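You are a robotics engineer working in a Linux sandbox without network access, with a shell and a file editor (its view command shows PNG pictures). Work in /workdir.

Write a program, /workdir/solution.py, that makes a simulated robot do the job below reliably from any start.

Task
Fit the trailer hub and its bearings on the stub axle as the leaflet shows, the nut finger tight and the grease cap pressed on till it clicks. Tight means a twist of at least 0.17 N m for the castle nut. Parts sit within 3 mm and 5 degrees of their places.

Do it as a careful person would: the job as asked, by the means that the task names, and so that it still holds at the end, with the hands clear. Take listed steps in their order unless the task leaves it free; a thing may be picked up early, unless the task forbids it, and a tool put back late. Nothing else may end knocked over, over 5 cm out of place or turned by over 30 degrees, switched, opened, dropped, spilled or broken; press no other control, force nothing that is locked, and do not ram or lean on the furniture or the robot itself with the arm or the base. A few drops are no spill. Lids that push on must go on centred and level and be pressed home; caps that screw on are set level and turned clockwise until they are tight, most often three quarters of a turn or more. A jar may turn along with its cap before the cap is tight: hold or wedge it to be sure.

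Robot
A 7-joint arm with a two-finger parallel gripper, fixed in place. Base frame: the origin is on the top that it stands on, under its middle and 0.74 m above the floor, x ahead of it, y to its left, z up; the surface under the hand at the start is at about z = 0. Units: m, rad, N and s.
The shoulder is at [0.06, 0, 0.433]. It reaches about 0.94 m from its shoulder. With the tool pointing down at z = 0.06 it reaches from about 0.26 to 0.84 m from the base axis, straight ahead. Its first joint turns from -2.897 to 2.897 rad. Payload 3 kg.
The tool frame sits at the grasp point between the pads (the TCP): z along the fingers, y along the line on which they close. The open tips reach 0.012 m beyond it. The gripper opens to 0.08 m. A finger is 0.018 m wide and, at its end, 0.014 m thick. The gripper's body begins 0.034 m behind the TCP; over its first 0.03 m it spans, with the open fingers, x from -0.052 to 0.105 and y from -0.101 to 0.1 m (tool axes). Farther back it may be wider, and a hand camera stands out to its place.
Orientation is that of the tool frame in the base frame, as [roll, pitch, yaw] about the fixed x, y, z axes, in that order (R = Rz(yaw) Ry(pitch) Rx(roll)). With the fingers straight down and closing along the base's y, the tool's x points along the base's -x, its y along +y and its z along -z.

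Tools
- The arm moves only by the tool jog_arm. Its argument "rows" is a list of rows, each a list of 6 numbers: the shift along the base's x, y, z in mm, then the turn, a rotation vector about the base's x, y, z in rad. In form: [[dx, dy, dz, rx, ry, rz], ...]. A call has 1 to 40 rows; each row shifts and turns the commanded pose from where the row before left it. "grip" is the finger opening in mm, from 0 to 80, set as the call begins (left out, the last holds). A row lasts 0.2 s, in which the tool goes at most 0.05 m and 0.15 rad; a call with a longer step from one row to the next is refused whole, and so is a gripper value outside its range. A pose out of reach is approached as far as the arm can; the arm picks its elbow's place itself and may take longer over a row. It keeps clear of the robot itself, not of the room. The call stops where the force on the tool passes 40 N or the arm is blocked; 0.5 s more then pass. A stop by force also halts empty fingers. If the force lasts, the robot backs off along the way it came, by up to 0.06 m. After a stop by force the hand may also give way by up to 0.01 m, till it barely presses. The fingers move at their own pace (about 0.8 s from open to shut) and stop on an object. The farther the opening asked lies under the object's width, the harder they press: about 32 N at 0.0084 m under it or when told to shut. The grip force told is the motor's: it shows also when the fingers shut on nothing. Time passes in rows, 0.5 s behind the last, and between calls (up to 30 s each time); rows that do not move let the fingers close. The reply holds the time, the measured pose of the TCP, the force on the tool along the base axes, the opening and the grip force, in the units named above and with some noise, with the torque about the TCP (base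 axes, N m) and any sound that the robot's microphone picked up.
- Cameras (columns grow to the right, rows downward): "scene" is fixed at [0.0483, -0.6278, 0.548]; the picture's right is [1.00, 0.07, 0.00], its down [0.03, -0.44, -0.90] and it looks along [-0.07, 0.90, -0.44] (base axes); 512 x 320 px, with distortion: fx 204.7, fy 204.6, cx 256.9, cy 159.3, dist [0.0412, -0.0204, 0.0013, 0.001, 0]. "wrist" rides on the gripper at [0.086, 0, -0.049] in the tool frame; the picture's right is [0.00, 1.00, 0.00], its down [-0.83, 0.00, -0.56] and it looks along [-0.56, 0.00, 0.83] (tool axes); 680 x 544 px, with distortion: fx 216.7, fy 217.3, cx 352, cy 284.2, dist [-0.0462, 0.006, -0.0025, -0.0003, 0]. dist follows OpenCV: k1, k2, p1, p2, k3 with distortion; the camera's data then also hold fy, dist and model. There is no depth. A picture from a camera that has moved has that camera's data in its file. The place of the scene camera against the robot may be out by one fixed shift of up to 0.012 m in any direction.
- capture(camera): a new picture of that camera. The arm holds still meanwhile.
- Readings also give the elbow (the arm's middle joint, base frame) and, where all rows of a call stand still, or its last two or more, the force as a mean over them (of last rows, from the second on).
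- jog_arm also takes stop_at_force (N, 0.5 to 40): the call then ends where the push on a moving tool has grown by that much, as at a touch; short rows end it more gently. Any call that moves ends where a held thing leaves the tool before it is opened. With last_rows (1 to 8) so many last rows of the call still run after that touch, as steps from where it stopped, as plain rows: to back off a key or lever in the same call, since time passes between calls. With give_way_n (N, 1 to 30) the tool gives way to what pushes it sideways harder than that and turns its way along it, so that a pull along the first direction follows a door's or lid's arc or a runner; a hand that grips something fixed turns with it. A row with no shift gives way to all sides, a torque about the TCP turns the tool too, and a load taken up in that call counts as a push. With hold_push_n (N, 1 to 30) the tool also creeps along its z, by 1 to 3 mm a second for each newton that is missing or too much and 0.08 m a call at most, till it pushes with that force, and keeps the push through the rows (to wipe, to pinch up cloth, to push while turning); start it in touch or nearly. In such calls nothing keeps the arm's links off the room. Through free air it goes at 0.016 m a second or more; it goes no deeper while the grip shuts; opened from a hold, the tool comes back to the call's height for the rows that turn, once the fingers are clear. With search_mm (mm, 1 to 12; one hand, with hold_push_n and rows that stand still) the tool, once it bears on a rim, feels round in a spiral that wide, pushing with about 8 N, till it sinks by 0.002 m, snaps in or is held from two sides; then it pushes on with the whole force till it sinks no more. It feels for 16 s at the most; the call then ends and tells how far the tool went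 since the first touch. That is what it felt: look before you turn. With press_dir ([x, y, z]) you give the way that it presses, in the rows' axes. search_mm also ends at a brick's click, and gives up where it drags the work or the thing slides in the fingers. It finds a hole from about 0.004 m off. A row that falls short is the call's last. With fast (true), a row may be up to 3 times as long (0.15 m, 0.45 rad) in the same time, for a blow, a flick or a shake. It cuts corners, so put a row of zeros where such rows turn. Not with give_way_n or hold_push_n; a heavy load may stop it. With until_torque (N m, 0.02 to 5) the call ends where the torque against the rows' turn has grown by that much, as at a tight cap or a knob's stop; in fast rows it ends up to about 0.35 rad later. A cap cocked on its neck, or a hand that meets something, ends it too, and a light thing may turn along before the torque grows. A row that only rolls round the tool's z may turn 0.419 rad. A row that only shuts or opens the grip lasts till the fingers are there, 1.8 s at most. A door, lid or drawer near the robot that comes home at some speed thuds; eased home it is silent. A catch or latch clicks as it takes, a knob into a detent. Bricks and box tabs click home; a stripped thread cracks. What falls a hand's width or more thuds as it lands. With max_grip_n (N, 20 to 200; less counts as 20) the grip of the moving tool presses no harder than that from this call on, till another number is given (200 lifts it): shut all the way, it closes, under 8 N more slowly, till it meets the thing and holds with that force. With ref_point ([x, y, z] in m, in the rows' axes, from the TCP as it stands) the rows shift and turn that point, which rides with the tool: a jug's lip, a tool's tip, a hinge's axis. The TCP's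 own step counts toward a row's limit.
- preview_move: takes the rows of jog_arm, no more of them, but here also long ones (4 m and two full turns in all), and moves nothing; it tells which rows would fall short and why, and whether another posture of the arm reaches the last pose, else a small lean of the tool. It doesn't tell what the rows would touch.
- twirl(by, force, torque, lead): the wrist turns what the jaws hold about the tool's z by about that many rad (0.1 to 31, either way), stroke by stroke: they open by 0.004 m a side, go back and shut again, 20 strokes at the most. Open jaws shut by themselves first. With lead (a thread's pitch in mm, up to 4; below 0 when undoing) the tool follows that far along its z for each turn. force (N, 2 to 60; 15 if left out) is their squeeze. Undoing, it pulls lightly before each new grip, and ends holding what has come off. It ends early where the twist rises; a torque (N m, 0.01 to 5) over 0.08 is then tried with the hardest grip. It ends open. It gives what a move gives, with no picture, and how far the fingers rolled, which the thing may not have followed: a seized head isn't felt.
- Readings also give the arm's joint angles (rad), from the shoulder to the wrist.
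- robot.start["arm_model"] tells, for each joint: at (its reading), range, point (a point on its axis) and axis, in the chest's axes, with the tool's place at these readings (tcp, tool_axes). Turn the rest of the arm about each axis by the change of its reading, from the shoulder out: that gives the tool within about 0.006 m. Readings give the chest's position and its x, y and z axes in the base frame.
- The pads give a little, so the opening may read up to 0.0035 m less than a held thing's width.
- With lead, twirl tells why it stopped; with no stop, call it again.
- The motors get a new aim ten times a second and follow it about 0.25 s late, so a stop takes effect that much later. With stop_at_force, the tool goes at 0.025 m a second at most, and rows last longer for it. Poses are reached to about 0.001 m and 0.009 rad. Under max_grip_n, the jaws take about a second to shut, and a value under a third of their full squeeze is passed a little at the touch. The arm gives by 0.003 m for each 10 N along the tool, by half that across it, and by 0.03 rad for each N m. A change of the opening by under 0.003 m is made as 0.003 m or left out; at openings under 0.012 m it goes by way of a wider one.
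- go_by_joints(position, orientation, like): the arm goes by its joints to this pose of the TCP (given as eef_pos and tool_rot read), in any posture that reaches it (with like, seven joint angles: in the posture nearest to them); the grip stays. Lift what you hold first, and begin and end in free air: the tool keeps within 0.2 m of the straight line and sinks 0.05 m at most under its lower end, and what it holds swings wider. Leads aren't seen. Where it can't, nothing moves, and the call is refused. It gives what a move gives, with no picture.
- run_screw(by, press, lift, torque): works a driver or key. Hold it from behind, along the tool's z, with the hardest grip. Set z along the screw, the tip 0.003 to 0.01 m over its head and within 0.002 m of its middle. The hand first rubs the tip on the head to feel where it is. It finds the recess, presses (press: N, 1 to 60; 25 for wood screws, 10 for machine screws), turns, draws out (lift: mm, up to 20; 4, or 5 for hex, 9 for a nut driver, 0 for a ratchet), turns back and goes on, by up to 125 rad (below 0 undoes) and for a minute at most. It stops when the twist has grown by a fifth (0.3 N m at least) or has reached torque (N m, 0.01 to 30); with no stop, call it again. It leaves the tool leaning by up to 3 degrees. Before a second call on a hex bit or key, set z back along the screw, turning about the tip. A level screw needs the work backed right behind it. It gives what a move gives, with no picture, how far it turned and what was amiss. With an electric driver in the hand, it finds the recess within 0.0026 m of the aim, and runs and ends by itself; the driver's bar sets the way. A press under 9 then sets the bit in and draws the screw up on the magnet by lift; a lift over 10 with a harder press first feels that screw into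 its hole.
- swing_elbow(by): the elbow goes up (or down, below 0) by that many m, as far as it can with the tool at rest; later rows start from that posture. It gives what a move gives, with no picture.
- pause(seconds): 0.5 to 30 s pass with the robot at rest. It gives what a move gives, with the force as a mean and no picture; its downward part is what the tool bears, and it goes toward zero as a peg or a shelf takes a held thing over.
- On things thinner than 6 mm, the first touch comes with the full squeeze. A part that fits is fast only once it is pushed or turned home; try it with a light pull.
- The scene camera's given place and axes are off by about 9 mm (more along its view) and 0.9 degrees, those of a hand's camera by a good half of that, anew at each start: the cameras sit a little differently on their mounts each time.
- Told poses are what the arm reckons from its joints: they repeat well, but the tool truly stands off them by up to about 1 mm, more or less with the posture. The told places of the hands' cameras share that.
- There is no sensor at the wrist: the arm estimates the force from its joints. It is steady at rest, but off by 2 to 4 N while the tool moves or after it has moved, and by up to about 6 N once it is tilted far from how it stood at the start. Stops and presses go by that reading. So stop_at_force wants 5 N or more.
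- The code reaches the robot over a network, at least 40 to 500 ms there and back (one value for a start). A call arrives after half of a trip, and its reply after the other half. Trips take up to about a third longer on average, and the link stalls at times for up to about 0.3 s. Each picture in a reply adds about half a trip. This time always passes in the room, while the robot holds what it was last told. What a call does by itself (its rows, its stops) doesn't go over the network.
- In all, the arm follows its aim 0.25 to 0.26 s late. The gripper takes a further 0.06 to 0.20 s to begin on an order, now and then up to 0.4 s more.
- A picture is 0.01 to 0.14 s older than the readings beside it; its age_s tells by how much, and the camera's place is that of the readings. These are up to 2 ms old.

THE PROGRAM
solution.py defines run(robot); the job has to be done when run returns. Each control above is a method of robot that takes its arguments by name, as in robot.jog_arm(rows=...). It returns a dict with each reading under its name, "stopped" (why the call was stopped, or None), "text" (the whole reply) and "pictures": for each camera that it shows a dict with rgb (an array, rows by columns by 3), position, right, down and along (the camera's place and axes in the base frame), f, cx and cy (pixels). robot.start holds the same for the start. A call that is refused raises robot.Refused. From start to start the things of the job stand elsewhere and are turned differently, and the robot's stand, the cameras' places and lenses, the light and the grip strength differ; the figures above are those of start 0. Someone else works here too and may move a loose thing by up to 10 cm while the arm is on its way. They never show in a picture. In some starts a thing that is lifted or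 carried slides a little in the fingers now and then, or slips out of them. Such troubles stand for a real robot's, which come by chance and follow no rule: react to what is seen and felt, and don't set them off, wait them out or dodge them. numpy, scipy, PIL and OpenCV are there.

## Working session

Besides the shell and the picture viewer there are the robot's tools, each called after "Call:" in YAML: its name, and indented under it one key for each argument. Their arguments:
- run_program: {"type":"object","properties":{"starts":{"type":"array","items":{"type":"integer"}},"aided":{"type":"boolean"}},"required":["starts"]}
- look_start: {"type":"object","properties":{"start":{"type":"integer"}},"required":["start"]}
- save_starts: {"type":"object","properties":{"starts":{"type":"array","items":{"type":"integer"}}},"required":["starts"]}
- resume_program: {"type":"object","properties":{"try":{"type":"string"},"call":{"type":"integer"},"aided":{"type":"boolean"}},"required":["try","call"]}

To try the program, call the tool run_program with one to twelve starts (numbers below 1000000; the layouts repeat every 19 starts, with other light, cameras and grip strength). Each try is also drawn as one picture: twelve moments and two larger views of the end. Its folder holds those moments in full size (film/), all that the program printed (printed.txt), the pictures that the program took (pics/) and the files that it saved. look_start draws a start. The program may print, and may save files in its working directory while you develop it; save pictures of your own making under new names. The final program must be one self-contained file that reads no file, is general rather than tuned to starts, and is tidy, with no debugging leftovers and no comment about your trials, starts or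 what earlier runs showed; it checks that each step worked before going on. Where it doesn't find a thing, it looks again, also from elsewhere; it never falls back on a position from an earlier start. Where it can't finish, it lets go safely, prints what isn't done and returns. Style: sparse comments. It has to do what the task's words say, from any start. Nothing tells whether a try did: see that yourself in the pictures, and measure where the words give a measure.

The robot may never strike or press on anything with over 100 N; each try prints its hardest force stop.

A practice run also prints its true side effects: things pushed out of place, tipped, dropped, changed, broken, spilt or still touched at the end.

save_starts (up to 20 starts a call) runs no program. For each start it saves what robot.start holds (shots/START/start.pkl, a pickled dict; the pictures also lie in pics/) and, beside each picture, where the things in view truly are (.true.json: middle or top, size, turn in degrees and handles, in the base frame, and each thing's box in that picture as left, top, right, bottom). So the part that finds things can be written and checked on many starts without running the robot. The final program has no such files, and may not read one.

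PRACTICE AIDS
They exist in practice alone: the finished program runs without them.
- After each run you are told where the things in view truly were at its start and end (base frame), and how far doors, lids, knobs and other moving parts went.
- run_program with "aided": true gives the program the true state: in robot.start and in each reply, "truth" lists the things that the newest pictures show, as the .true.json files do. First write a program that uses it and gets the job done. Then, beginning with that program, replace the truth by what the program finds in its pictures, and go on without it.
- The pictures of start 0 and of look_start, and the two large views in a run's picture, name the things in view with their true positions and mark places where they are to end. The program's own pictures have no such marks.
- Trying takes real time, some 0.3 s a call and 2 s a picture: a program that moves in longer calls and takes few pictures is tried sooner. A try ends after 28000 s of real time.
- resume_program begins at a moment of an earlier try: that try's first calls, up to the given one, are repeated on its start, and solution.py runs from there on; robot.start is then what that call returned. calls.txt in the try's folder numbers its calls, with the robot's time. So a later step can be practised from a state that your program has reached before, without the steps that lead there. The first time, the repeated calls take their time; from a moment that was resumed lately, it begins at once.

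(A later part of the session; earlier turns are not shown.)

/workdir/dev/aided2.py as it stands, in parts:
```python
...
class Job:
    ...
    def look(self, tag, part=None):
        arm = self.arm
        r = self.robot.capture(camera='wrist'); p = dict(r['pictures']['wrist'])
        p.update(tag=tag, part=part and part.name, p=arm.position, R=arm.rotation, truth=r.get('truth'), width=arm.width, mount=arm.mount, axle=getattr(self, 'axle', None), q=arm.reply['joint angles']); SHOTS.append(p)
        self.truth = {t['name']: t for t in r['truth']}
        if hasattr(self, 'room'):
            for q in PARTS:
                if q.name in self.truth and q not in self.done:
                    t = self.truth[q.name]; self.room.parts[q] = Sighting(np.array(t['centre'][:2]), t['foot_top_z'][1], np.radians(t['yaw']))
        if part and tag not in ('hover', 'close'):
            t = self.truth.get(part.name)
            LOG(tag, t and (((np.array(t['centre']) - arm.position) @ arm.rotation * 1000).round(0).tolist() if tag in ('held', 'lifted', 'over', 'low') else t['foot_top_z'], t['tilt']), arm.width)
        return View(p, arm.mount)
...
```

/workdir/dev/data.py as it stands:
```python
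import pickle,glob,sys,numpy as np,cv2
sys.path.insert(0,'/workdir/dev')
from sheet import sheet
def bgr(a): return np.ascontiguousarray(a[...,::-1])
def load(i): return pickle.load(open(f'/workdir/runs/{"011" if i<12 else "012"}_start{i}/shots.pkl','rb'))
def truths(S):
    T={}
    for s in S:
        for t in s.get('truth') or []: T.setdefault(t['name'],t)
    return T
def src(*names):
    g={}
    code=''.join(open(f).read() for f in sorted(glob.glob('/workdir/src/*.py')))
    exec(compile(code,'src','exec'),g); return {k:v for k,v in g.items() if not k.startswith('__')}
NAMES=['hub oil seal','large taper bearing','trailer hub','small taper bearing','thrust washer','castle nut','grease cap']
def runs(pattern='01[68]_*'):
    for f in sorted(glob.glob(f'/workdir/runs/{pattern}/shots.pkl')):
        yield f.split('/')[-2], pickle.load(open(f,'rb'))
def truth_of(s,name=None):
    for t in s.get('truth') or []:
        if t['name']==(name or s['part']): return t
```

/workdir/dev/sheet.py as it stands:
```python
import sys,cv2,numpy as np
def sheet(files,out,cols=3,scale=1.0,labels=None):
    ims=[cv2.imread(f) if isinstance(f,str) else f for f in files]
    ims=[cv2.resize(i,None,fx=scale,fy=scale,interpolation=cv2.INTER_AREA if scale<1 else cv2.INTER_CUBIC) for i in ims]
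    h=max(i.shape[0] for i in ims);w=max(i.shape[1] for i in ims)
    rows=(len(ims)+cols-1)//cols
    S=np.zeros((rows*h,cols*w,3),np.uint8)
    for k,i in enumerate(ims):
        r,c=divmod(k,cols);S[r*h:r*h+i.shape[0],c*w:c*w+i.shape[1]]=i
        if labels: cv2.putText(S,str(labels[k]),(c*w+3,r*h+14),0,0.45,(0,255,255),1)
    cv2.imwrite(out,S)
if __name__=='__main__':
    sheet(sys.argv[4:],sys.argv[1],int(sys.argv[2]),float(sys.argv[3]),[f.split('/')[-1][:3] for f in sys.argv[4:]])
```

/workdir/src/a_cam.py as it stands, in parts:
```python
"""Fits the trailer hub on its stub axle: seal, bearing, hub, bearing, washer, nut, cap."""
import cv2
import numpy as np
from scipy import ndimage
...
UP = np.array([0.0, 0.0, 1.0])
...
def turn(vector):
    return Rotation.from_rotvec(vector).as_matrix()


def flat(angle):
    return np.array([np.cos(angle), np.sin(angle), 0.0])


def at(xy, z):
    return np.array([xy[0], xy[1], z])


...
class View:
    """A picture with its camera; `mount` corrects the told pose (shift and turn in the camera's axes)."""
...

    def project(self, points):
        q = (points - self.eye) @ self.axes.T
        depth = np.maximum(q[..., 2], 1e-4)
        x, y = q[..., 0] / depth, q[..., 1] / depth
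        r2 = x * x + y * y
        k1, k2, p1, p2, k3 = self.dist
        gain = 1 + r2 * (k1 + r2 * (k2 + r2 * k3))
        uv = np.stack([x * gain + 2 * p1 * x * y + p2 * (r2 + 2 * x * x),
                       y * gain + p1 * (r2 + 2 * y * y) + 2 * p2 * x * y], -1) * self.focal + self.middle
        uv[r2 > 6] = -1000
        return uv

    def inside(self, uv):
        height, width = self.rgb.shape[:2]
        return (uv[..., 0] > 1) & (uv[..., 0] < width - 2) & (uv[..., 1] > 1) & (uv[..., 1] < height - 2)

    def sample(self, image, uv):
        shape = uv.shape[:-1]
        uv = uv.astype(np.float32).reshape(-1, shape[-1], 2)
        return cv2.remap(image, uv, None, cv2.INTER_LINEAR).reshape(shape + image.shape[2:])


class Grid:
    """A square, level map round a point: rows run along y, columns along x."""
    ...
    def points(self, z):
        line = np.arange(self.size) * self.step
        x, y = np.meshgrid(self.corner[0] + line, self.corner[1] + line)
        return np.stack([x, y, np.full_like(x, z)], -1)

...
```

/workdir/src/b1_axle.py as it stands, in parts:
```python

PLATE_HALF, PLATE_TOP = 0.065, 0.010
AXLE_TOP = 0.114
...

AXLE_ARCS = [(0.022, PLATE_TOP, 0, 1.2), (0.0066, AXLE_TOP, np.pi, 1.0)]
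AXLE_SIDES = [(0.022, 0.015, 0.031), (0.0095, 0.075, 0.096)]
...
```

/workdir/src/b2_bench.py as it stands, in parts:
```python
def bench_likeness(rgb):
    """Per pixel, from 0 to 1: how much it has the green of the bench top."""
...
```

View /workdir/pics/a.png

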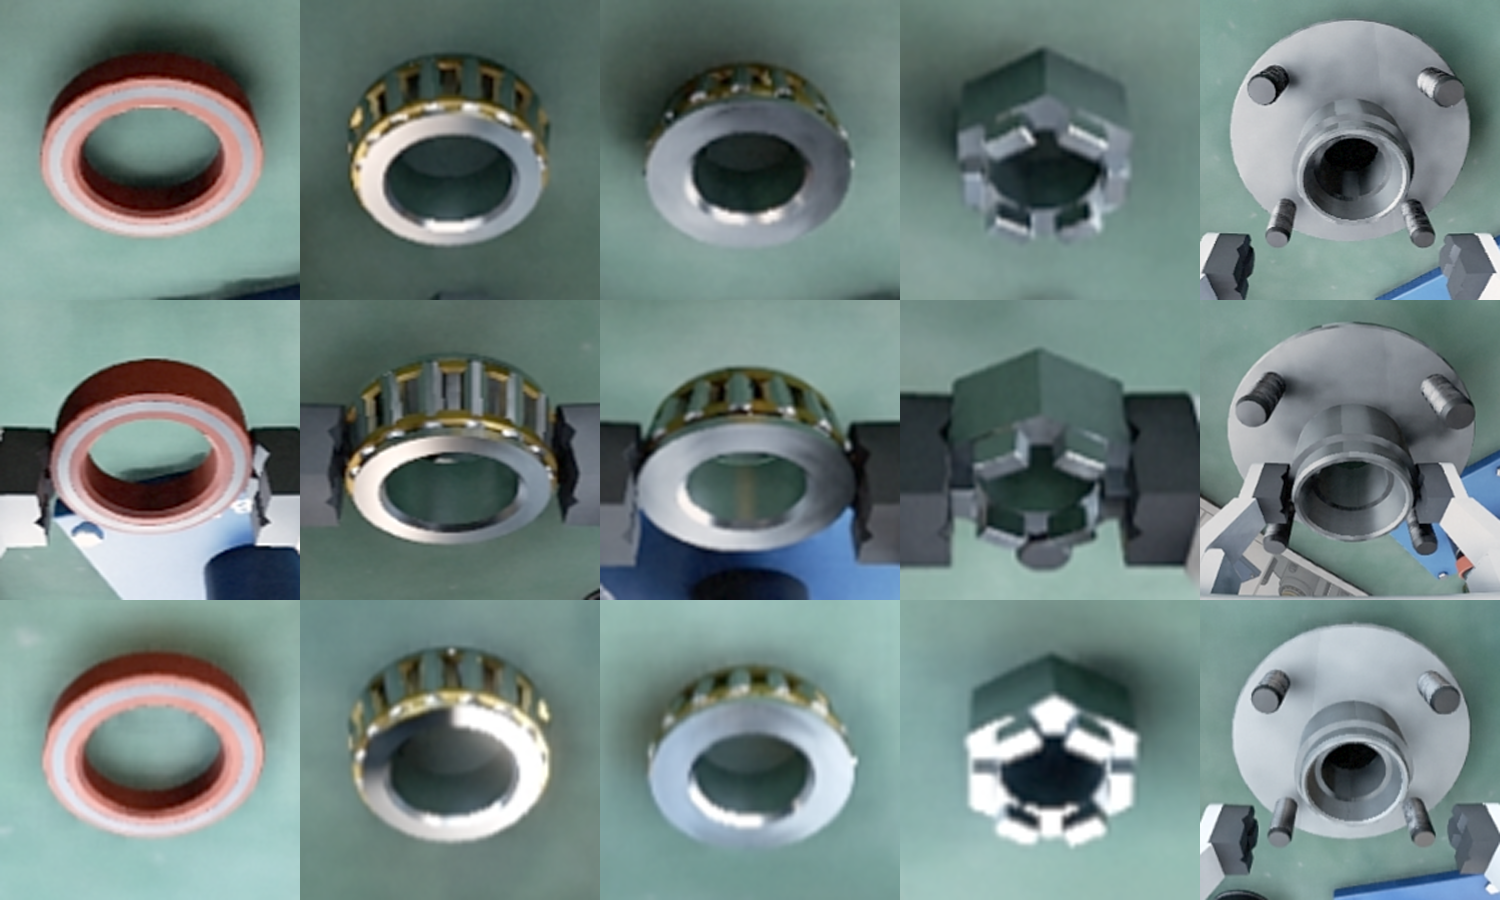

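```bash
cd /workdir; cat > src/b3_edges.py <<'E'


def edge_field(rgb, blur):
    """Per pixel the doubled direction of the colour edge there, its length near 1 on a clear edge."""
    logs = np.log(cv2.GaussianBlur(rgb.astype(np.float32), (0, 0), blur) + 12)
    colour = logs @ np.array([[0.3, 1.6, 0.6], [0.5, -1.6, 0.6], [0.2, 0.0, -1.2]], np.float32)
    dx, dy = cv2.Sobel(colour, -1, 1, 0), cv2.Sobel(colour, -1, 0, 1)
    xx, yy, xy = (dx * dx).sum(-1), (dy * dy).sum(-1), (dx * dy).sum(-1)
    energy = xx + yy
    level = 0.6 * energy + 0.4 * cv2.GaussianBlur(energy, (0, 0), 2.5 * blur) + 4 * np.median(energy)
    return np.stack([xx - yy, 2 * xy], -1) / level[..., None]
E
cat > dev/hough.py <<'E'
import sys; sys.path.insert(0,'/workdir/dev')
from data import *
g=src(); View=g['View']; ef=g['edge_field']
H={n:0 for n in NAMES}; N={n:0 for n in NAMES}
ang=np.arange(72)*np.pi/36
for r,S in runs():
    for s in S:
        if s['tag'] not in ('close','hover','lifted') or not s['part']: continue
        n=s['part']; t=truth_of(s)
        if not t or t['tilt']>1: continue
        v=View(s,s['mount']); F=ef(v.rgb,0.7); c=np.array([*t['centre'][:2],t['foot_top_z'][0]])
        big=n=='trailer hub'; st=0.0005 if big else 0.00025
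        rs=np.arange(0,0.065 if big else 0.0325,st)+1e-4; zs=np.arange(-4,(0.066 if big else 0.04 if 'cap' in n else 0.02)/st)*st
        f=np.arctan2(*(v.eye-c)[1::-1]); a=ang+f
        d=np.stack([np.cos(a),np.sin(a),0*a],-1); tg=np.stack([-np.sin(a),np.cos(a),0*a],-1)
        P=c+rs[None,:,None,None]*d+zs[:,None,None,None]*np.array([0,0,1.])
        uv=v.project(P); u2=v.project(P[:1]+1e-4*tg)-uv[:1]; th=np.arctan2(u2[...,1],u2[...,0])*2
        q=v.sample(F,uv); R=-(q[...,0]*np.cos(th)+q[...,1]*np.sin(th))
        H[n]=H[n]+np.stack([R[...,np.cos(ang)>0.05].mean(-1),R[...,np.cos(ang)<-0.05].mean(-1)]); N[n]+=1
from scipy import ndimage
ims=[]
for n in NAMES:
    h=H[n]/N[n]; st=0.5 if n=='trailer hub' else 0.25
    for k in (0,1):
        m=h[k]; pk=np.argwhere((m==ndimage.maximum_filter(m,7))&(m>0.22))
        print(n,['near','far'][k],' '.join('r%.1f z%.1f (%.2f);'%(j*st+.1,(i-4)*st,m[i,j]) for i,j in pk if 0<i<len(m)-1))
        ims.append(cv2.resize(np.clip(m[::-1]*300,0,255).astype(np.uint8),None,fx=1.5,fy=1.5)[...,None].repeat(3,2))
sheet(ims,'pics/a.png',7,1,[n[:8]+k for n in NAMES for k in(' near',' far')])
E
python3 dev/hough.py
```

```text
hub oil seal near r24.6 z2.8 (0.79); r21.6 z8.2 (0.69); r19.4 z9.0 (0.83); r15.6 z9.2 (0.91); r31.4 z10.5 (0.36); r22.4 z10.8 (0.70); r24.9 z10.8 (0.75);
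hub oil seal far r9.6 z2.5 (0.38); r14.8 z3.2 (0.95); r26.1 z5.0 (0.80); r15.1 z9.2 (0.87); r24.4 z10.0 (0.89); r19.1 z10.2 (0.79); r14.3 z11.5 (0.83); r17.4 z13.8 (0.73);
large taper bearing near r22.1 z2.5 (0.60); r32.4 z13.8 (0.23); r20.6 z15.5 (0.65); r12.8 z16.8 (0.88); r19.1 z18.2 (0.53); r20.4 z19.2 (0.53);
large taper bearing far r12.1 z16.5 (0.86); r19.4 z17.2 (0.93);
trailer hub near r60.6 z28.5 (0.89); r26.1 z30.0 (0.69); r13.1 z34.0 (0.28); r55.6 z43.5 (0.27); r14.1 z51.0 (0.60); r23.1 z53.0 (0.61); r26.1 z53.0 (0.55); r14.6 z53.5 (0.61); r23.1 z59.5 (0.71); r20.1 z61.0 (0.77);
trailer hub far r13.6 z27.5 (0.24); r60.1 z29.5 (0.57); r29.1 z44.5 (0.22); r17.1 z50.5 (0.48); r13.1 z52.5 (0.60); r19.1 z61.0 (0.79); r22.6 z61.0 (0.66);
small taper bearing near r17.1 z3.0 (0.58); r8.1 z3.8 (0.33); r22.1 z4.2 (0.26); r9.3 z9.0 (0.49); r10.6 z14.8 (0.84); r18.6 z15.5 (0.78); r28.9 z16.0 (0.26);
small taper bearing far r9.3 z3.5 (0.22); r9.1 z14.5 (0.83); r17.9 z16.0 (0.93);
thrust washer near r27.4 z-0.2 (0.28); r17.1 z2.8 (0.97); r27.4 z3.2 (0.27); r17.4 z4.8 (0.96); r32.4 z5.0 (0.23); r8.3 z5.2 (0.98); r27.4 z5.5 (0.27); r32.4 z7.5 (0.24); r27.4 z7.8 (0.27); r32.4 z8.8 (0.24); r27.4 z13.2 (0.33); r32.4 z13.2 (0.23); r32.1 z15.8 (0.24);
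thrust washer far r8.3 z4.8 (0.89); r16.9 z5.8 (1.02); r6.3 z12.0 (0.43);
castle nut near r2.9 z-0.2 (0.32); r13.3 z1.8 (0.54); r4.6 z5.8 (0.34); r1.9 z8.2 (0.24); r8.8 z8.5 (0.26); r22.6 z10.8 (0.26); r13.3 z12.0 (0.61); r7.3 z12.2 (0.44); r7.8 z15.8 (0.57); r12.6 z16.2 (0.35); r12.3 z19.0 (0.30);
castle nut far r13.8 z5.2 (0.33); r6.8 z12.5 (0.64); r12.1 z16.0 (0.59); r6.6 z17.0 (0.47);
grease cap near r26.9 z1.5 (0.78); r25.9 z3.8 (0.69); r25.9 z15.5 (0.26); r25.9 z21.8 (0.25); r25.6 z33.8 (0.64); r23.6 z37.5 (0.67);
grease cap far r22.9 z37.5 (0.79);
```

View /workdir/pics/a.png

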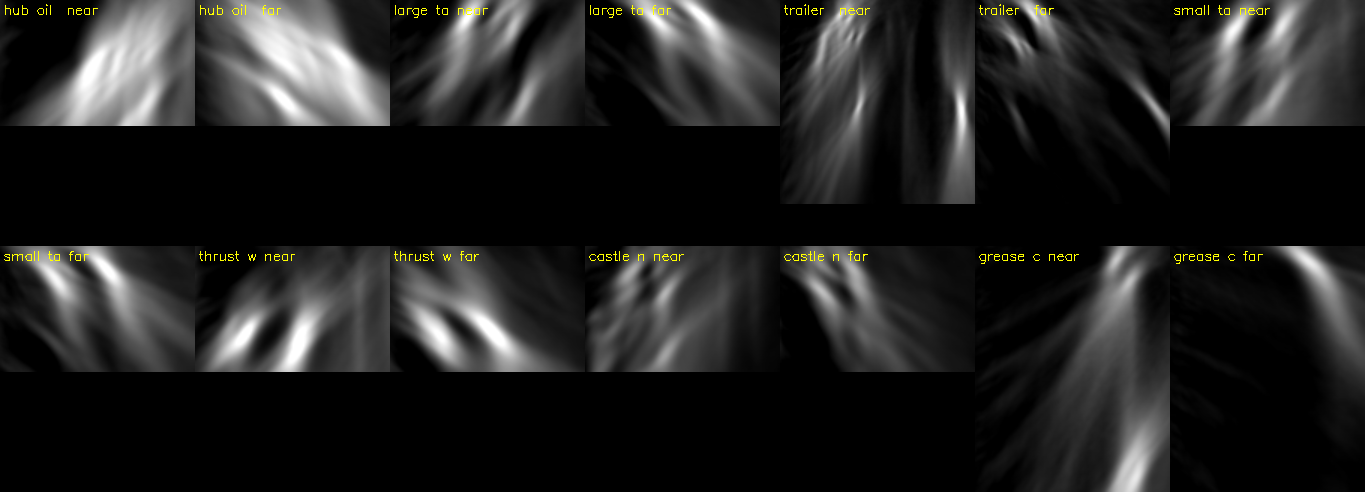

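```bash
cd /workdir
python3 - <<'E'
p='src/b1_axle.py'; s=open(p).read()
s=s.replace("PLATE_HALF, PLATE_TOP = 0.065, 0.010","PLATE_HALF, PLATE_TOP = 0.065, 0.009").replace("(0.0066, AXLE_TOP, np.pi, 1.0)","(0.0066, AXLE_TOP - 0.001, np.pi, 1.0)")
open(p,'w').write(s)
E
cat > dev/recal.py <<'E'
import sys; sys.path.insert(0,'/workdir/dev')
from data import *
g=src(); View=g['View']; out={}
for r,S in runs('01[368]_*'):
    V=[View(s) for s in S[:8]]
    plate=[f for f in map(g['find_plate'],V) if f is not None][0]
    plate,m,_=g['calibrate'](V[:4],plate,np.zeros(6)); plate,m,miss=g['calibrate'](V,plate,m)
    out[r]=(plate,m); print(r,(plate[:2]*1000).round(1),(m*1000).round(1),round(miss,2), round(1000*(.83*m[2]-.56*m[1]),1))
pickle.dump(out,open('dev/cal2.pkl','wb'))
E
python3 dev/recal.py
cat >> dev/data.py <<'E'
_runs=runs
def runs(pattern='01[68]_*'):
    import os
    cal=pickle.load(open('/workdir/dev/cal2.pkl','rb'))
    for r,S in _runs(pattern):
        for s in S:
            if r in cal: s['mount']=cal[r][1]; s['plate']=cal[r][0]
        yield r,S
E
python3 - <<'E'
import sys; sys.path.insert(0,'dev')
from data import *
g=src(); View,Grid,turn=g['View'],g['Grid'],g['turn']
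ims=[]
for n,zs,half in (('castle nut',(0.015,0.010,0.001),0.018),('trailer hub',(0.054,0.028),0.066)):
  for z in zs:
    acc=[]
    for r,S in runs():
        for s in S:
            if s['part']==n and s['tag'] in('hover','close'):
                t=truth_of(s); v=View(s,s['mount']); G=Grid([0,0],half,half/150)
                for k in range(6 if 'nut' in n else 4):
                    P=G.points(z)@turn(np.array([0,0,np.radians(t['yaw'])+k*2*np.pi/(6 if 'nut' in n else 4)])).T+[*t['centre'][:2],0]
                    acc.append(np.linalg.norm(v.sample(g['edge_field'](v.rgb,0.7),v.project(P)),axis=-1)) if k==0 else acc.append(np.linalg.norm(v.sample(F,v.project(P)),axis=-1))
                    if k==0: F=g['edge_field'](v.rgb,0.7)
    a=np.mean(acc,0); a=(a-a.min())/(a.max()-a.min()); im=cv2.cvtColor((a**1.5*255).astype(np.uint8),cv2.COLOR_GRAY2BGR)
    for k in range(-13,14):
        x=int(round(150+k*0.005/half*150)); cv2.line(im,(x,0),(x,6),(0,255,255)); cv2.line(im,(0,x),(6,x),(0,255,255))
    ims.append(im)
sheet(ims,'pics/a.png',5)
E
```

```text
013_start20 [519.5 186.4] [ 1.  -5.6 -3.2  1.4 -5.8  1.4] 0.29 0.5
013_start5 [413.8  82. ] [-5.4  0.8  5.8  9.6  3.2 -6.9] 0.23 4.4
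016_start24 [413.3  81.7] [ 1.5  2.1 -0.1 -4.7 -1.8  1. ] 0.18 -1.3
016_start26 [315.2 449.7] [-2.7  0.5  2.   1.5  2.   7.9] 0.21 1.3
016_start37 [ 450.3 -235.2] [ -3.9   0.9  -1.5   5.4   6.4 -12.5] 0.26 -1.7
018_start38 [448.7 115.5] [ 6.2 -5.2 -6.   3.2 -1.7 -6. ] 0.22 -2.0
018_start40 [520.1 258. ] [ 3.   3.9 13.3 -9.   4.2  2.9] 0.25 8.8
018_start41 [ 350.7 -185.5] [ 7.4 -0.5 -6.9  0.8 -0.7 -2.4] 0.25 -5.5
018_start42 [ 349.8 -184.5] [  0.4   3.1  -4.9  10.5   2.6 -19.5] 0.23 -5.8
018_start44 [234.1 350.1] [  3.2  -2.3  -1.2   6.5   7.  -17.3] 0.25 0.3
018_start46 [484.  151.7] [-4.2 -0.3 -5.2 -6.6 -4.2  4.5] 0.27 -4.2
018_start47 [234.8 350.1] [ -5.8   4.6 -12.    1.6  -9.4   2.8] 0.19 -12.5
018_start48 [447.8 187.6] [ -1.   -1.5 -10.2   9.3  -4.8   3.1] 0.24 -7.6
018_start49 [234.9 349.4] [ 3.1 -1.9 -0.2 -5.3 -6.3 -8.4] 0.22 0.9
018_start50 [521.2 187.7] [ 1.3 -3.2 -6.4 11.4  3.9 -3.1] 0.24 -3.5
018_start51 [185.  500.5] [ 1.4  5.5 -4.9  7.1 -0.9 -2.5] 0.26 -7.1
018_start52 [234.5 350.5] [-3.9  2.2 -3.8 -9.3 -8.3  0.6] 0.23 -4.3
```

View /workdir/pics/a.png

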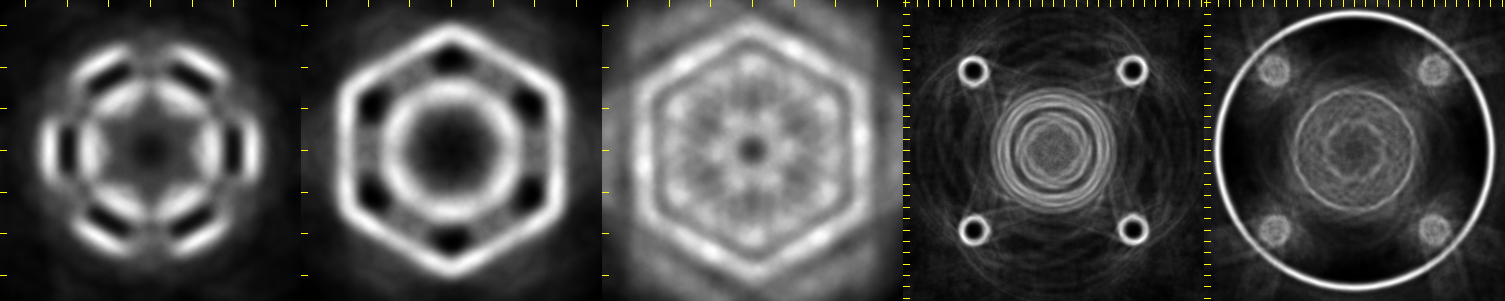

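```bash
cd /workdir; cat > src/b4_parts.py <<'E'


# A shape is a table of edge points in mm: place, tangent, the two surfaces' normals, and 1 if it shows only in profile.
def rim(radius, z, face, outer=True, middle=(0, 0), count=32):
    return [np.r_[at(middle, z) + radius * flat(a), flat(a + np.pi / 2), face * UP if face else flat(a),
                  flat(a) if outer else face * UP, 0] for a in np.arange(count) * 2 * np.pi / count]


def wall(low, high):
    """The profile of a round side between two (radius, z)."""
    slope = (high[0] - low[0]) / (high[1] - low[1])
    return [np.r_[radius * flat(a) + z * UP, slope * flat(a) + UP, flat(a - np.pi / 24) - slope * UP, flat(a + np.pi / 24) - slope * UP, 1]
            for a in np.arange(24) * np.pi / 12 for radius, z in np.linspace(low, high, 6)[1:-1]]


def nut_edges():
    edges = rim(7.4, 0, -1, False) + rim(7.4, 10.5, 1, False, count=12)
    for a in np.arange(6) * np.pi / 3:
        out, along = flat(a), flat(a + np.pi / 2)
        edges += [np.r_[12.1 * out + s * along + 0.5 * UP, along, -UP, out, 0] for s in np.linspace(-5, 5, 5)]
        edges += [np.r_[12.1 * out + s * along + 10.5 * UP, along, UP, UP, 0] for s in (-5.3, 5.3)]
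        edges += [np.r_[12.0 * out + s * along + 15 * UP, along, UP, out, 0] for s in (-2.5, 0, 2.5)]
        edges += [np.r_[7.8 * out + s * along + 15 * UP, along, UP, UP, 0] for s in (-2, 2)]
        edges += [np.r_[10 * out + s * along + 15 * UP, out, UP, UP, 0] for s in (-3.5, 3.5)]
        edges += [np.r_[13.9 * flat(a + np.pi / 6) + z * UP, UP, out, flat(a + np.pi / 3), 1] for z in (2, 5, 8)]
    return edges


class Part:
    """Sizes in m; `width` is between the jaws, `grasp` the TCP over its foot, `seat` its top when fitted."""

    def __init__(self, name, radius, height, width, grasp, seat, edges, period=None):
        self.name, self.radius, self.height, self.width, self.grasp, self.seat = name, radius, height, width, grasp, seat
        self.period = period
        self.edges = np.array(edges)
        self.edges[:, :3] = self.edges[:, :3] / 1000 - height / 2 * UP


SEAL = Part("oil seal", 0.024, 0.009, 0.048, 0.0132, 0.043,
            rim(24, 9, 1) + rim(15.3, 9, 1, False) + rim(19.3, 9, 1, False) + rim(24, 0.5, -1) + rim(15.3, 0, -1, False) + wall((24, 0), (24, 9)))
LARGE = Part("large bearing", 0.0225, 0.016, 0.0435, 0.0132, 0.060,
             rim(19.2, 16, 1, False) + rim(12.5, 15.7, 1, False) + rim(22, 1, -1) + rim(12.5, 0.3, -1, False) + wall((22.3, 1), (20.5, 15)))
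HUB = Part("hub", 0.06, 0.06, 0.052, 0.052, 0.095,
           rim(22.8, 60, 1) + rim(19.6, 60, 1, False) + rim(26.1, 52, 0) + rim(60.2, 28, 1, count=64) + rim(26.1, 28.5, 0) + rim(60.2, 21, -1, False)
           + [edge for x in (-35, 35) for y in (-35, 35) for edge in rim(5.7, 54, 1, middle=(x, y), count=12)], np.pi / 2)
SMALL = Part("small bearing", 0.019, 0.014, 0.037, 0.0145, 0.098,
             rim(18.3, 14, 1) + rim(9.9, 13.7, 1, False) + rim(17, 1.5, 0) + rim(15.7, 0, -1, False) + rim(9.9, 0.3, -1, False) + wall((17, 1), (18.7, 13)))
WASHER = Part("washer", 0.017, 0.004, 0.033, 0.010, 0.102,
              rim(17.1, 4, 1) + rim(8.3, 4, 1, False) + rim(17.1, 0, -1) + rim(8.3, 0, -1, False))
NUT = Part("castle nut", 0.014, 0.015, 0.024, 0.0132, 0.117, nut_edges(), np.pi / 3)
CAP = Part("grease cap", 0.026, 0.036, 0.051, 0.025, 0.123,
           rim(23.3, 36, 1, False) + rim(25.7, 33, 0) + rim(26.2, 0.5, -1) + rim(23, 0, -1, False) + wall((26, 0), (25.8, 33)))
PARTS = [SEAL, LARGE, HUB, SMALL, WASHER, NUT, CAP]


def showing(view, edges, centres, rotation):
    """For each centre, the edge points' places and which of them face the camera."""
    places = centres[:, None] + edges[:, :3] @ rotation.T
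    first, second = (((view.eye - places) * (edges[:, k:k + 3] @ rotation.T)).sum(-1) > 0 for k in (6, 9))
    return places, np.where(edges[:, 12] > 0, first != second, first | second)


def match(views, part, centres, rotation):
    """For each centre, from 0 to 1: how well the pictures' edges follow the part's."""
    total = weight = 0
    for view in views:
        edges = part.edges[showing(view, part.edges, centres[::len(centres) // 20 + 1], rotation)[1].any(0)]
        places, seen = showing(view, edges, centres, rotation)
        uv = view.project(places)
        du, dv = np.moveaxis(view.project(places + 1e-4 * edges[:, 3:6] @ rotation.T) - uv, -1, 0)
        field = view.sample(view.edges, uv)
        response = (field[..., 0] * (dv * dv - du * du) - 2 * field[..., 1] * du * dv) / (du * du + dv * dv + 1e-12)
        share = seen * view.inside(uv) / np.linalg.norm(view.eye - centres, axis=1, keepdims=True) ** 2
        total, weight = total + (response * share).sum(1), weight + share.sum(1)
    return total / (weight + 1e-9)
E
python3 - <<'E'
p='src/a_cam.py'; s=open(p).read()
s=s.replace("import cv2\n","from functools import cached_property\n\nimport cv2\n")
s=s.replace('''    def project(self''','''    @cached_property
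    def edges(self):
        return edge_field(self.rgb, 0.7)

    @cached_property
    def bench(self):
        return bench_likeness(self.rgb)

    def project(self''')
open(p,'w').write(s)
E
cat > dev/t_match.py <<'E'
import sys,time; sys.path.insert(0,'/workdir/dev')
from data import *
globals().update(src())
P=dict(zip(NAMES,PARTS))
def best(views,part,xy,half,step,base=None):
    base=(0.016 if part is WASHER else 0) if base is None else base
    C=Grid(xy,half,step).points(base+part.height/2).reshape(-1,3); out=(-1,)
    for a in (np.arange(6)*part.period/6 if part is NUT else [0]):
        m=match(views,part,C,turn(a*UP)); k=m.argmax()
        if m[k]>out[0]: out=(m[k],C[k],a)
    return out
tags=sys.argv[1].split(','); M={}
for r,S in runs():
    for n in NAMES:
        ss=[[s for s in S if s['part']==n and s['tag']==tag][0] for tag in tags]; t=truth_of(ss[0])
        if np.linalg.norm(np.subtract(t['centre'],truth_of(ss[-1])['centre']))>0.002: continue
        V=[View(s,s['mount']) for s in ss]
        for q in PARTS:
            b=best(V,q,t['centre'],0.01,0.001); b=best(V,q,b[1],0.001,0.00025)
            M.setdefault((n,q.name),[]).append((b[0],*(b[1][:2]-t['centre'][:2])*1000))
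for n in NAMES:
    own=np.array(M[n,P[n].name]); print('%-20s own %.2f/%.2f err max %.1f |'%(n,own[:,0].min(),np.median(own[:,0]),np.hypot(own[:,1],own[:,2]).max()),' '.join('%s %.2f(%.2f)'%(q.name[:5],np.max(np.array(M[n,q.name])[:,0]),(own[:,0]-np.array(M[n,q.name])[:,0]).min()) for q in PARTS if q is not P[n]))
E
time python3 dev/t_match.py hover; python3 dev/t_match.py hover,close
```

```text
hub oil seal         own 0.96/1.01 err max 2.1 | large 0.86(0.10) hub 0.21(0.81) small 0.83(0.19) washe 0.81(0.20) castl 0.56(0.42) greas 0.70(0.33)
large taper bearing  own 0.74/0.86 err max 2.5 | oil s 0.67(0.15) hub 0.15(0.59) small 0.62(0.14) washe 0.68(0.22) castl 0.45(0.38) greas 0.49(0.34)
trailer hub          own 0.60/0.65 err max 2.2 | oil s 0.71(-0.08) large 0.72(-0.11) small 0.65(-0.02) washe 0.65(-0.01) castl 0.41(0.19) greas 0.85(-0.12)
small taper bearing  own 0.83/1.00 err max 2.1 | oil s 0.65(0.28) large 0.67(0.23) hub 0.17(0.73) washe 1.00(0.03) castl 0.45(0.38) greas 0.47(0.48)
thrust washer        own 1.04/1.12 err max 1.8 | oil s 0.65(0.39) large 0.67(0.41) hub 0.16(0.91) small 0.96(0.10) castl 0.46(0.58) greas 0.62(0.49)
castle nut           own 0.58/0.67 err max 2.6 | oil s 0.45(0.23) large 0.53(0.09) hub 0.12(0.50) small 0.62(0.00) washe 0.59(0.04) greas 0.27(0.35)
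grease cap           own 0.74/0.97 err max 2.3 | oil s 0.42(0.41) large 0.35(0.46) hub 0.27(0.56) small 0.38(0.40) washe 0.34(0.51) castl 0.23(0.57)
hub oil seal         own 0.95/1.03 err max 2.1 | large 0.84(0.23) hub 0.16(0.79) small 0.76(0.29) washe 0.71(0.31) castl 0.41(0.58) greas 0.39(0.56)
large taper bearing  own 0.73/0.79 err max 1.8 | oil s 0.54(0.26) hub 0.11(0.67) small 0.49(0.28) washe 0.49(0.27) castl 0.36(0.41) greas 0.25(0.53)
trailer hub          own 0.56/0.64 err max 1.8 | oil s 0.41(0.19) large 0.47(0.13) small 0.48(0.16) washe 0.54(0.18) castl 0.27(0.34) greas 0.63(0.09)
small taper bearing  own 0.72/0.91 err max 1.8 | oil s 0.57(0.34) large 0.56(0.29) hub 0.15(0.57) washe 0.83(0.04) castl 0.34(0.39) greas 0.26(0.55)
thrust washer        own 0.98/1.03 err max 1.8 | oil s 0.57(0.43) large 0.57(0.44) hub 0.13(0.89) small 0.79(0.24) castl 0.36(0.67) greas 0.39(0.66)
castle nut           own 0.55/0.66 err max 2.5 | oil s 0.29(0.32) large 0.37(0.21) hub 0.16(0.39) small 0.45(0.15) washe 0.41(0.22) greas 0.22(0.33)
grease cap           own 0.74/0.92 err max 1.8 | oil s 0.34(0.47) large 0.28(0.54) hub 0.16(0.58) small 0.28(0.50) washe 0.26(0.55) castl 0.20(0.58)
real	0m15.196s
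user	0m15.084s
sys	0m0.279s
```

```bash
cd /workdir; cat > dev/t_err.py <<'E'
import sys,time; sys.path.insert(0,'/workdir/dev')
from data import *
globals().update(src())
P=dict(zip(NAMES,PARTS))
def climb(views,part,c,R,free=(1,1,1)):
    L=np.array([(i,j,k) for i in range(-2,3) for j in range(-2,3) for k in range(-2,3)])*np.array(free); L=np.unique(L,axis=0)
    for step in (0.001,0.001,0.0005,0.00025,0.00012):
        C=c+L*step; m=match(views,part,C,R); c=C[m.argmax()]
    return c,m.max()
E={}
for r,S in runs():
    line=r[4:]
    for n in NAMES:
        ss=[[s for s in S if s['part']==n and s['tag']==tag][0] for tag in ('hover','close')]; t=truth_of(ss[1])
        if np.linalg.norm(np.subtract(t['centre'],truth_of(ss[0])['centre']))>0.002: line+=' |          '; continue
        V=[View(s,s['mount']) for s in ss]; part=P[n]; c0=np.array([*t['centre'][:2],t['foot_top_z'][0]+part.height/2])
        c,m=climb(V,part,c0,turn(np.radians(t['yaw']+(0))*UP))
        e=(c-c0)*1000; line+=' |%4.1f%5.1f%5.1f'%tuple(e); E.setdefault(n,[]).append(np.r_[e@ss[1]['R'][:,:2],e[2]])
    print(line)
for n in NAMES: print(n,np.mean(E[n],0).round(2),np.std(E[n],0).round(2))
E
python3 dev/t_err.py
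```

```text
start24 |-0.4 -0.5  0.7 | 0.1  0.1 -0.3 |-0.3  0.8  0.1 |-1.0  1.0  0.2 |-0.7  0.9  0.2 |-1.1  0.6  1.3 |-1.4  0.0 -0.6
start26 |           |-0.1 -0.1 -0.5 | 0.1 -0.6  0.5 | 0.3 -0.6  0.4 | 0.6 -0.7  1.2 |-0.1 -0.9  0.9 | 0.1 -0.4  0.3
start37 | 0.8  0.6  0.8 |-0.8  0.4  0.8 | 0.4  0.0 -0.9 | 0.2  1.4  0.9 |-0.4  2.1  2.5 |-0.1  0.0  0.4 | 0.0 -0.7 -0.9
start38 |-0.9 -1.5  0.7 |-0.5 -1.9  0.4 | 0.0 -1.1 -0.4 |-1.3 -1.6  0.8 | 0.0 -0.4  1.5 |-0.6 -1.3  0.1 |-0.6 -1.7  0.3
start40 |-0.2 -0.7  0.5 |-0.3 -1.0 -0.8 | 0.0 -0.1  0.5 |-0.5  0.6 -0.2 |-0.1  0.0 -0.0 |           | 0.6  0.0  0.5
start41 | 0.9  0.1  0.6 | 0.1 -0.4  0.9 | 0.9 -0.3  0.3 | 0.3 -0.4 -0.1 | 0.9  0.1  1.0 | 0.9 -0.6  0.1 | 1.0 -0.5  0.6
start42 |-1.5  0.4  1.3 |-0.6  0.2  0.0 |-0.3 -0.3  0.4 | 0.1 -0.9  0.9 | 0.1 -1.0  1.7 |-1.3 -0.4  2.1 |-0.3  0.5  0.9
start44 |           |-0.1  0.4  0.0 |-0.9  0.0  0.3 |-0.2 -0.4  0.2 |-1.1 -0.7  1.1 |-1.8  0.0  1.6 | 0.1 -1.6  0.0
start46 |-0.5  0.6 -0.1 |-0.3  0.7 -1.1 |-0.3 -0.3 -1.5 |           | 0.0 -0.1 -0.5 |-0.1  0.0 -0.1 |-1.0 -0.5 -0.5
start47 |-0.5  0.7  0.6 |-0.4  0.0 -0.8 |-0.5 -0.1 -0.9 | 0.0 -0.1 -0.5 | 0.1 -0.1 -0.6 |-0.6 -0.7  0.5 |-0.5 -0.5 -0.5
start48 |-2.4  0.5  0.6 |-0.6 -0.1 -0.4 |-1.5 -1.3  0.5 |-1.4 -0.6  0.1 |-1.9 -0.1  1.5 |-0.8 -0.5  2.1 |-0.4  0.4  0.6
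start49 |-0.1 -1.7  1.0 | 0.4 -0.1 -0.5 | 0.4 -0.4  0.5 |-0.3 -0.8 -0.3 | 0.1 -0.7  0.8 | 0.3 -1.5  1.1 |-0.1 -1.0 -0.3
start50 | 0.2  1.6  1.9 | 0.5  0.6  0.6 | 0.9  0.9  0.9 | 0.6  2.1  1.9 | 0.1  2.6  2.2 | 2.6  0.3  1.0 | 0.8 -1.4  1.9
start51 |-2.0  0.6  1.6 | 1.8  1.1  0.6 | 0.0  0.5  0.0 |-0.1  0.7  0.5 | 0.4  1.9  1.6 | 0.5  1.9  1.7 |-0.5  0.4  0.1
start52 |-0.5  0.5  0.6 |-0.0  0.9 -0.0 |-0.3 -0.1 -0.2 |-0.4  0.5 -0.8 |-0.2  0.6  0.3 | 0.1  1.0  1.0 |-1.4  0.1  0.1
hub oil seal [1.11 0.08 0.84] [0.59 0.65 0.49]
large taper bearing [ 0.24 -0.12 -0.07] [0.65 0.64 0.59]
trailer hub [ 0.3   0.01 -0.  ] [0.58 0.52 0.63]
small taper bearing [0.74 0.09 0.28] [0.58 0.67 0.65]
thrust washer [0.86 0.24 0.97] [0.85 0.45 0.91]
castle nut [ 0.95 -0.24  0.99] [0.64 0.76 0.71]
grease cap [ 0.35 -0.19  0.17] [0.61 0.82 0.67]
```

```bash
cd /workdir; python3 - <<'E'
import sys; sys.path.insert(0,'dev')
from data import *
for r,S in runs('01[368]_*'):
    line=r[4:]
    for n in NAMES:
        a=[s for s in S if s['part']==n and s['tag']=='lifted']; b=[s for s in S if s['part']==n and s['tag']=='over']
        if not b: continue
        d=[(np.array(truth_of(s)['centre'])-s['p'])*1000 for s in (a[-1],b[-1])]
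        line+=' |%4.1f%5.1f>%5.1f t%d'%(np.hypot(*d[1][:2]),d[0][2],d[1][2],truth_of(b[-1])['tilt'])
    print(line)
E
```

```text
start20 | 0.7-10.0>-10.5 t0 | 0.3 -5.6> -5.9 t0 | 0.3-22.6>-22.7 t0 | 0.7 -6.2> -6.8 t0 | 0.0 -7.5> -7.8 t1 | 0.6-10.3>-10.9 t0 | 0.1 -7.0> -6.7 t0
start5 | 0.6 -9.9>-11.1 t0 | 0.9 -5.7> -6.4 t4 | 1.0-21.5>-22.3 t0 | 1.5 -7.5> -6.8 t1
start24 | 0.5 -9.3>-10.6 t0 | 0.4 -5.0> -5.1 t0 | 0.8-24.0>-27.1 t1 | 0.6 -8.4> -8.8 t1 | 0.4 -8.0> -7.7 t0 | 0.5 -6.2> -6.3 t0 | 0.6 -8.4> -7.7 t1
start26 | 1.6 -9.5>-11.5 t0 | 0.6 -4.8> -5.4 t1 | 0.8-20.9>-21.0 t0 | 0.8 -8.2> -8.3 t0 | 1.0 -8.7> -8.0 t0 | 0.8 -5.3> -6.1 t0 | 1.0 -6.0> -6.2 t1
start37 | 0.6 -9.1> -9.6 t0 | 0.6 -5.9> -5.7 t0 | 0.5-25.1>-25.4 t1 | 1.1 -9.4> -8.5 t0 | 1.1 -7.9> -7.6 t0 | 1.4 -6.2> -5.8 t0 | 0.1 -6.2> -6.4 t0
start38 | 1.0 -8.2> -8.0 t0 | 0.8 -4.9> -5.0 t1 | 1.6-22.5>-21.8 t0 | 0.9 -9.0> -8.6 t0 | 0.7 -8.2> -8.2 t0 | 0.7 -4.9> -5.1 t0 | 0.5 -7.1> -6.7 t0
start40 | 0.9-12.7>-16.1 t1 | 0.3 -5.0> -4.9 t0 | 0.6-22.2>-22.7 t0 | 0.8 -8.6> -8.7 t0 | 1.2 -7.6> -8.1 t1 | 0.1 -5.4> -5.8 t1 | 0.9 -6.6> -6.9 t0
start41 | 0.5 -8.4> -9.2 t1 | 0.6 -5.5> -6.9 t5 | 0.8-24.7>-24.3 t0 | 0.6 -7.7> -8.8 t0 | 0.8 -8.9> -8.5 t0 | 0.5-11.2>-10.5 t0 | 0.6 -6.7> -7.5 t0
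start42 | 0.6 -8.5> -8.3 t0 | 0.3 -5.0> -4.9 t0 | 1.0-21.3>-21.3 t0 | 0.5 -8.7> -8.7 t0 | 0.9 -8.0> -7.7 t0 | 0.5-11.4>-11.1 t0 | 0.7 -6.4> -5.9 t0
start44 | 0.3-10.0> -8.9 t0 | 1.2 -6.1> -5.4 t0 | 1.1-22.4>-21.9 t0 | 0.2 -9.6> -9.0 t0 | 0.7 -7.7> -7.4 t1 | 0.4 -5.6> -5.1 t0 | 1.4 -9.6> -9.2 t1
start46 | 0.9-10.3>-10.3 t1 | 0.7 -5.0> -5.0 t1 | 0.4-23.6>-23.8 t0 | 0.1 -8.1> -8.1 t1 | 0.7 -9.0> -8.5 t0 | 1.1 -5.6> -5.2 t0 | 0.8 -6.2> -6.6 t0
start47 | 0.8 -9.0> -9.4 t0 | 1.5 -5.5> -5.5 t0 | 1.1-23.8>-23.3 t1 | 0.3 -9.1> -9.6 t0 | 1.0 -8.1> -8.6 t0 | 0.2 -5.5> -6.1 t0 | 0.9 -7.5> -7.1 t0
start48 | 0.4-10.2>-10.6 t0 | 1.3 -4.7> -5.8 t0 | 1.7-22.1>-22.0 t0 | 1.6 -8.6> -9.9 t1 | 1.4 -8.4>-10.8 t2 | 2.1 -6.1> -5.5 t0 | 1.4 -6.7> -6.6 t0
start49 | 0.5 -9.0> -8.7 t0 | 0.5 -5.2> -5.2 t0 | 0.4-22.6>-22.4 t0 | 0.2 -9.4> -9.4 t179 | 0.3 -7.5> -7.2 t0 | 0.4 -5.5> -5.1 t0 | 2.1 -6.0> -8.7 t1
start50 | 0.6 -9.0> -8.8 t0 | 0.5 -6.1> -5.8 t1 | 0.8-21.0>-21.6 t0 | 1.1 -9.6> -8.6 t0 | 0.6 -8.0> -7.6 t0 | 1.1 -6.1> -6.3 t1 | 0.8 -7.8> -7.5 t0
start51 | 1.1 -9.7> -9.1 t0 | 0.2 -5.5> -4.5 t0 | 0.2-21.8>-21.3 t0 | 0.6-11.7>-11.8 t0 | 0.7 -8.8> -8.0 t0 | 0.6 -5.8> -5.6 t0 | 0.6 -8.3> -8.2 t0
start52 | 0.4 -9.9> -8.9 t1 | 1.6 -4.3> -4.1 t0 | 1.6-26.6>-25.8 t0 | 0.4 -9.4> -8.9 t0 | 0.3 -8.1> -8.6 t0 | 0.6 -5.3> -5.6 t1 | 0.4 -6.6> -6.8 t0
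```

```bash
cd /workdir
python3 - <<'E'
import sys; sys.path.insert(0,'dev')
from data import *
ims=[];lab=[]
for r in ('018_start41','018_start42','013_start20','016_start24'):
    S=pickle.load(open(f'runs/{r}/shots.pkl','rb'))
    s=[s for s in S if s['part']=='castle nut' and s['tag']=='close'][-1]; ims.append(bgr(s['rgb'])); lab.append(r)
sheet(ims,'pics/a.png',2,0.9,lab)
E
```

```text
(no output)
```

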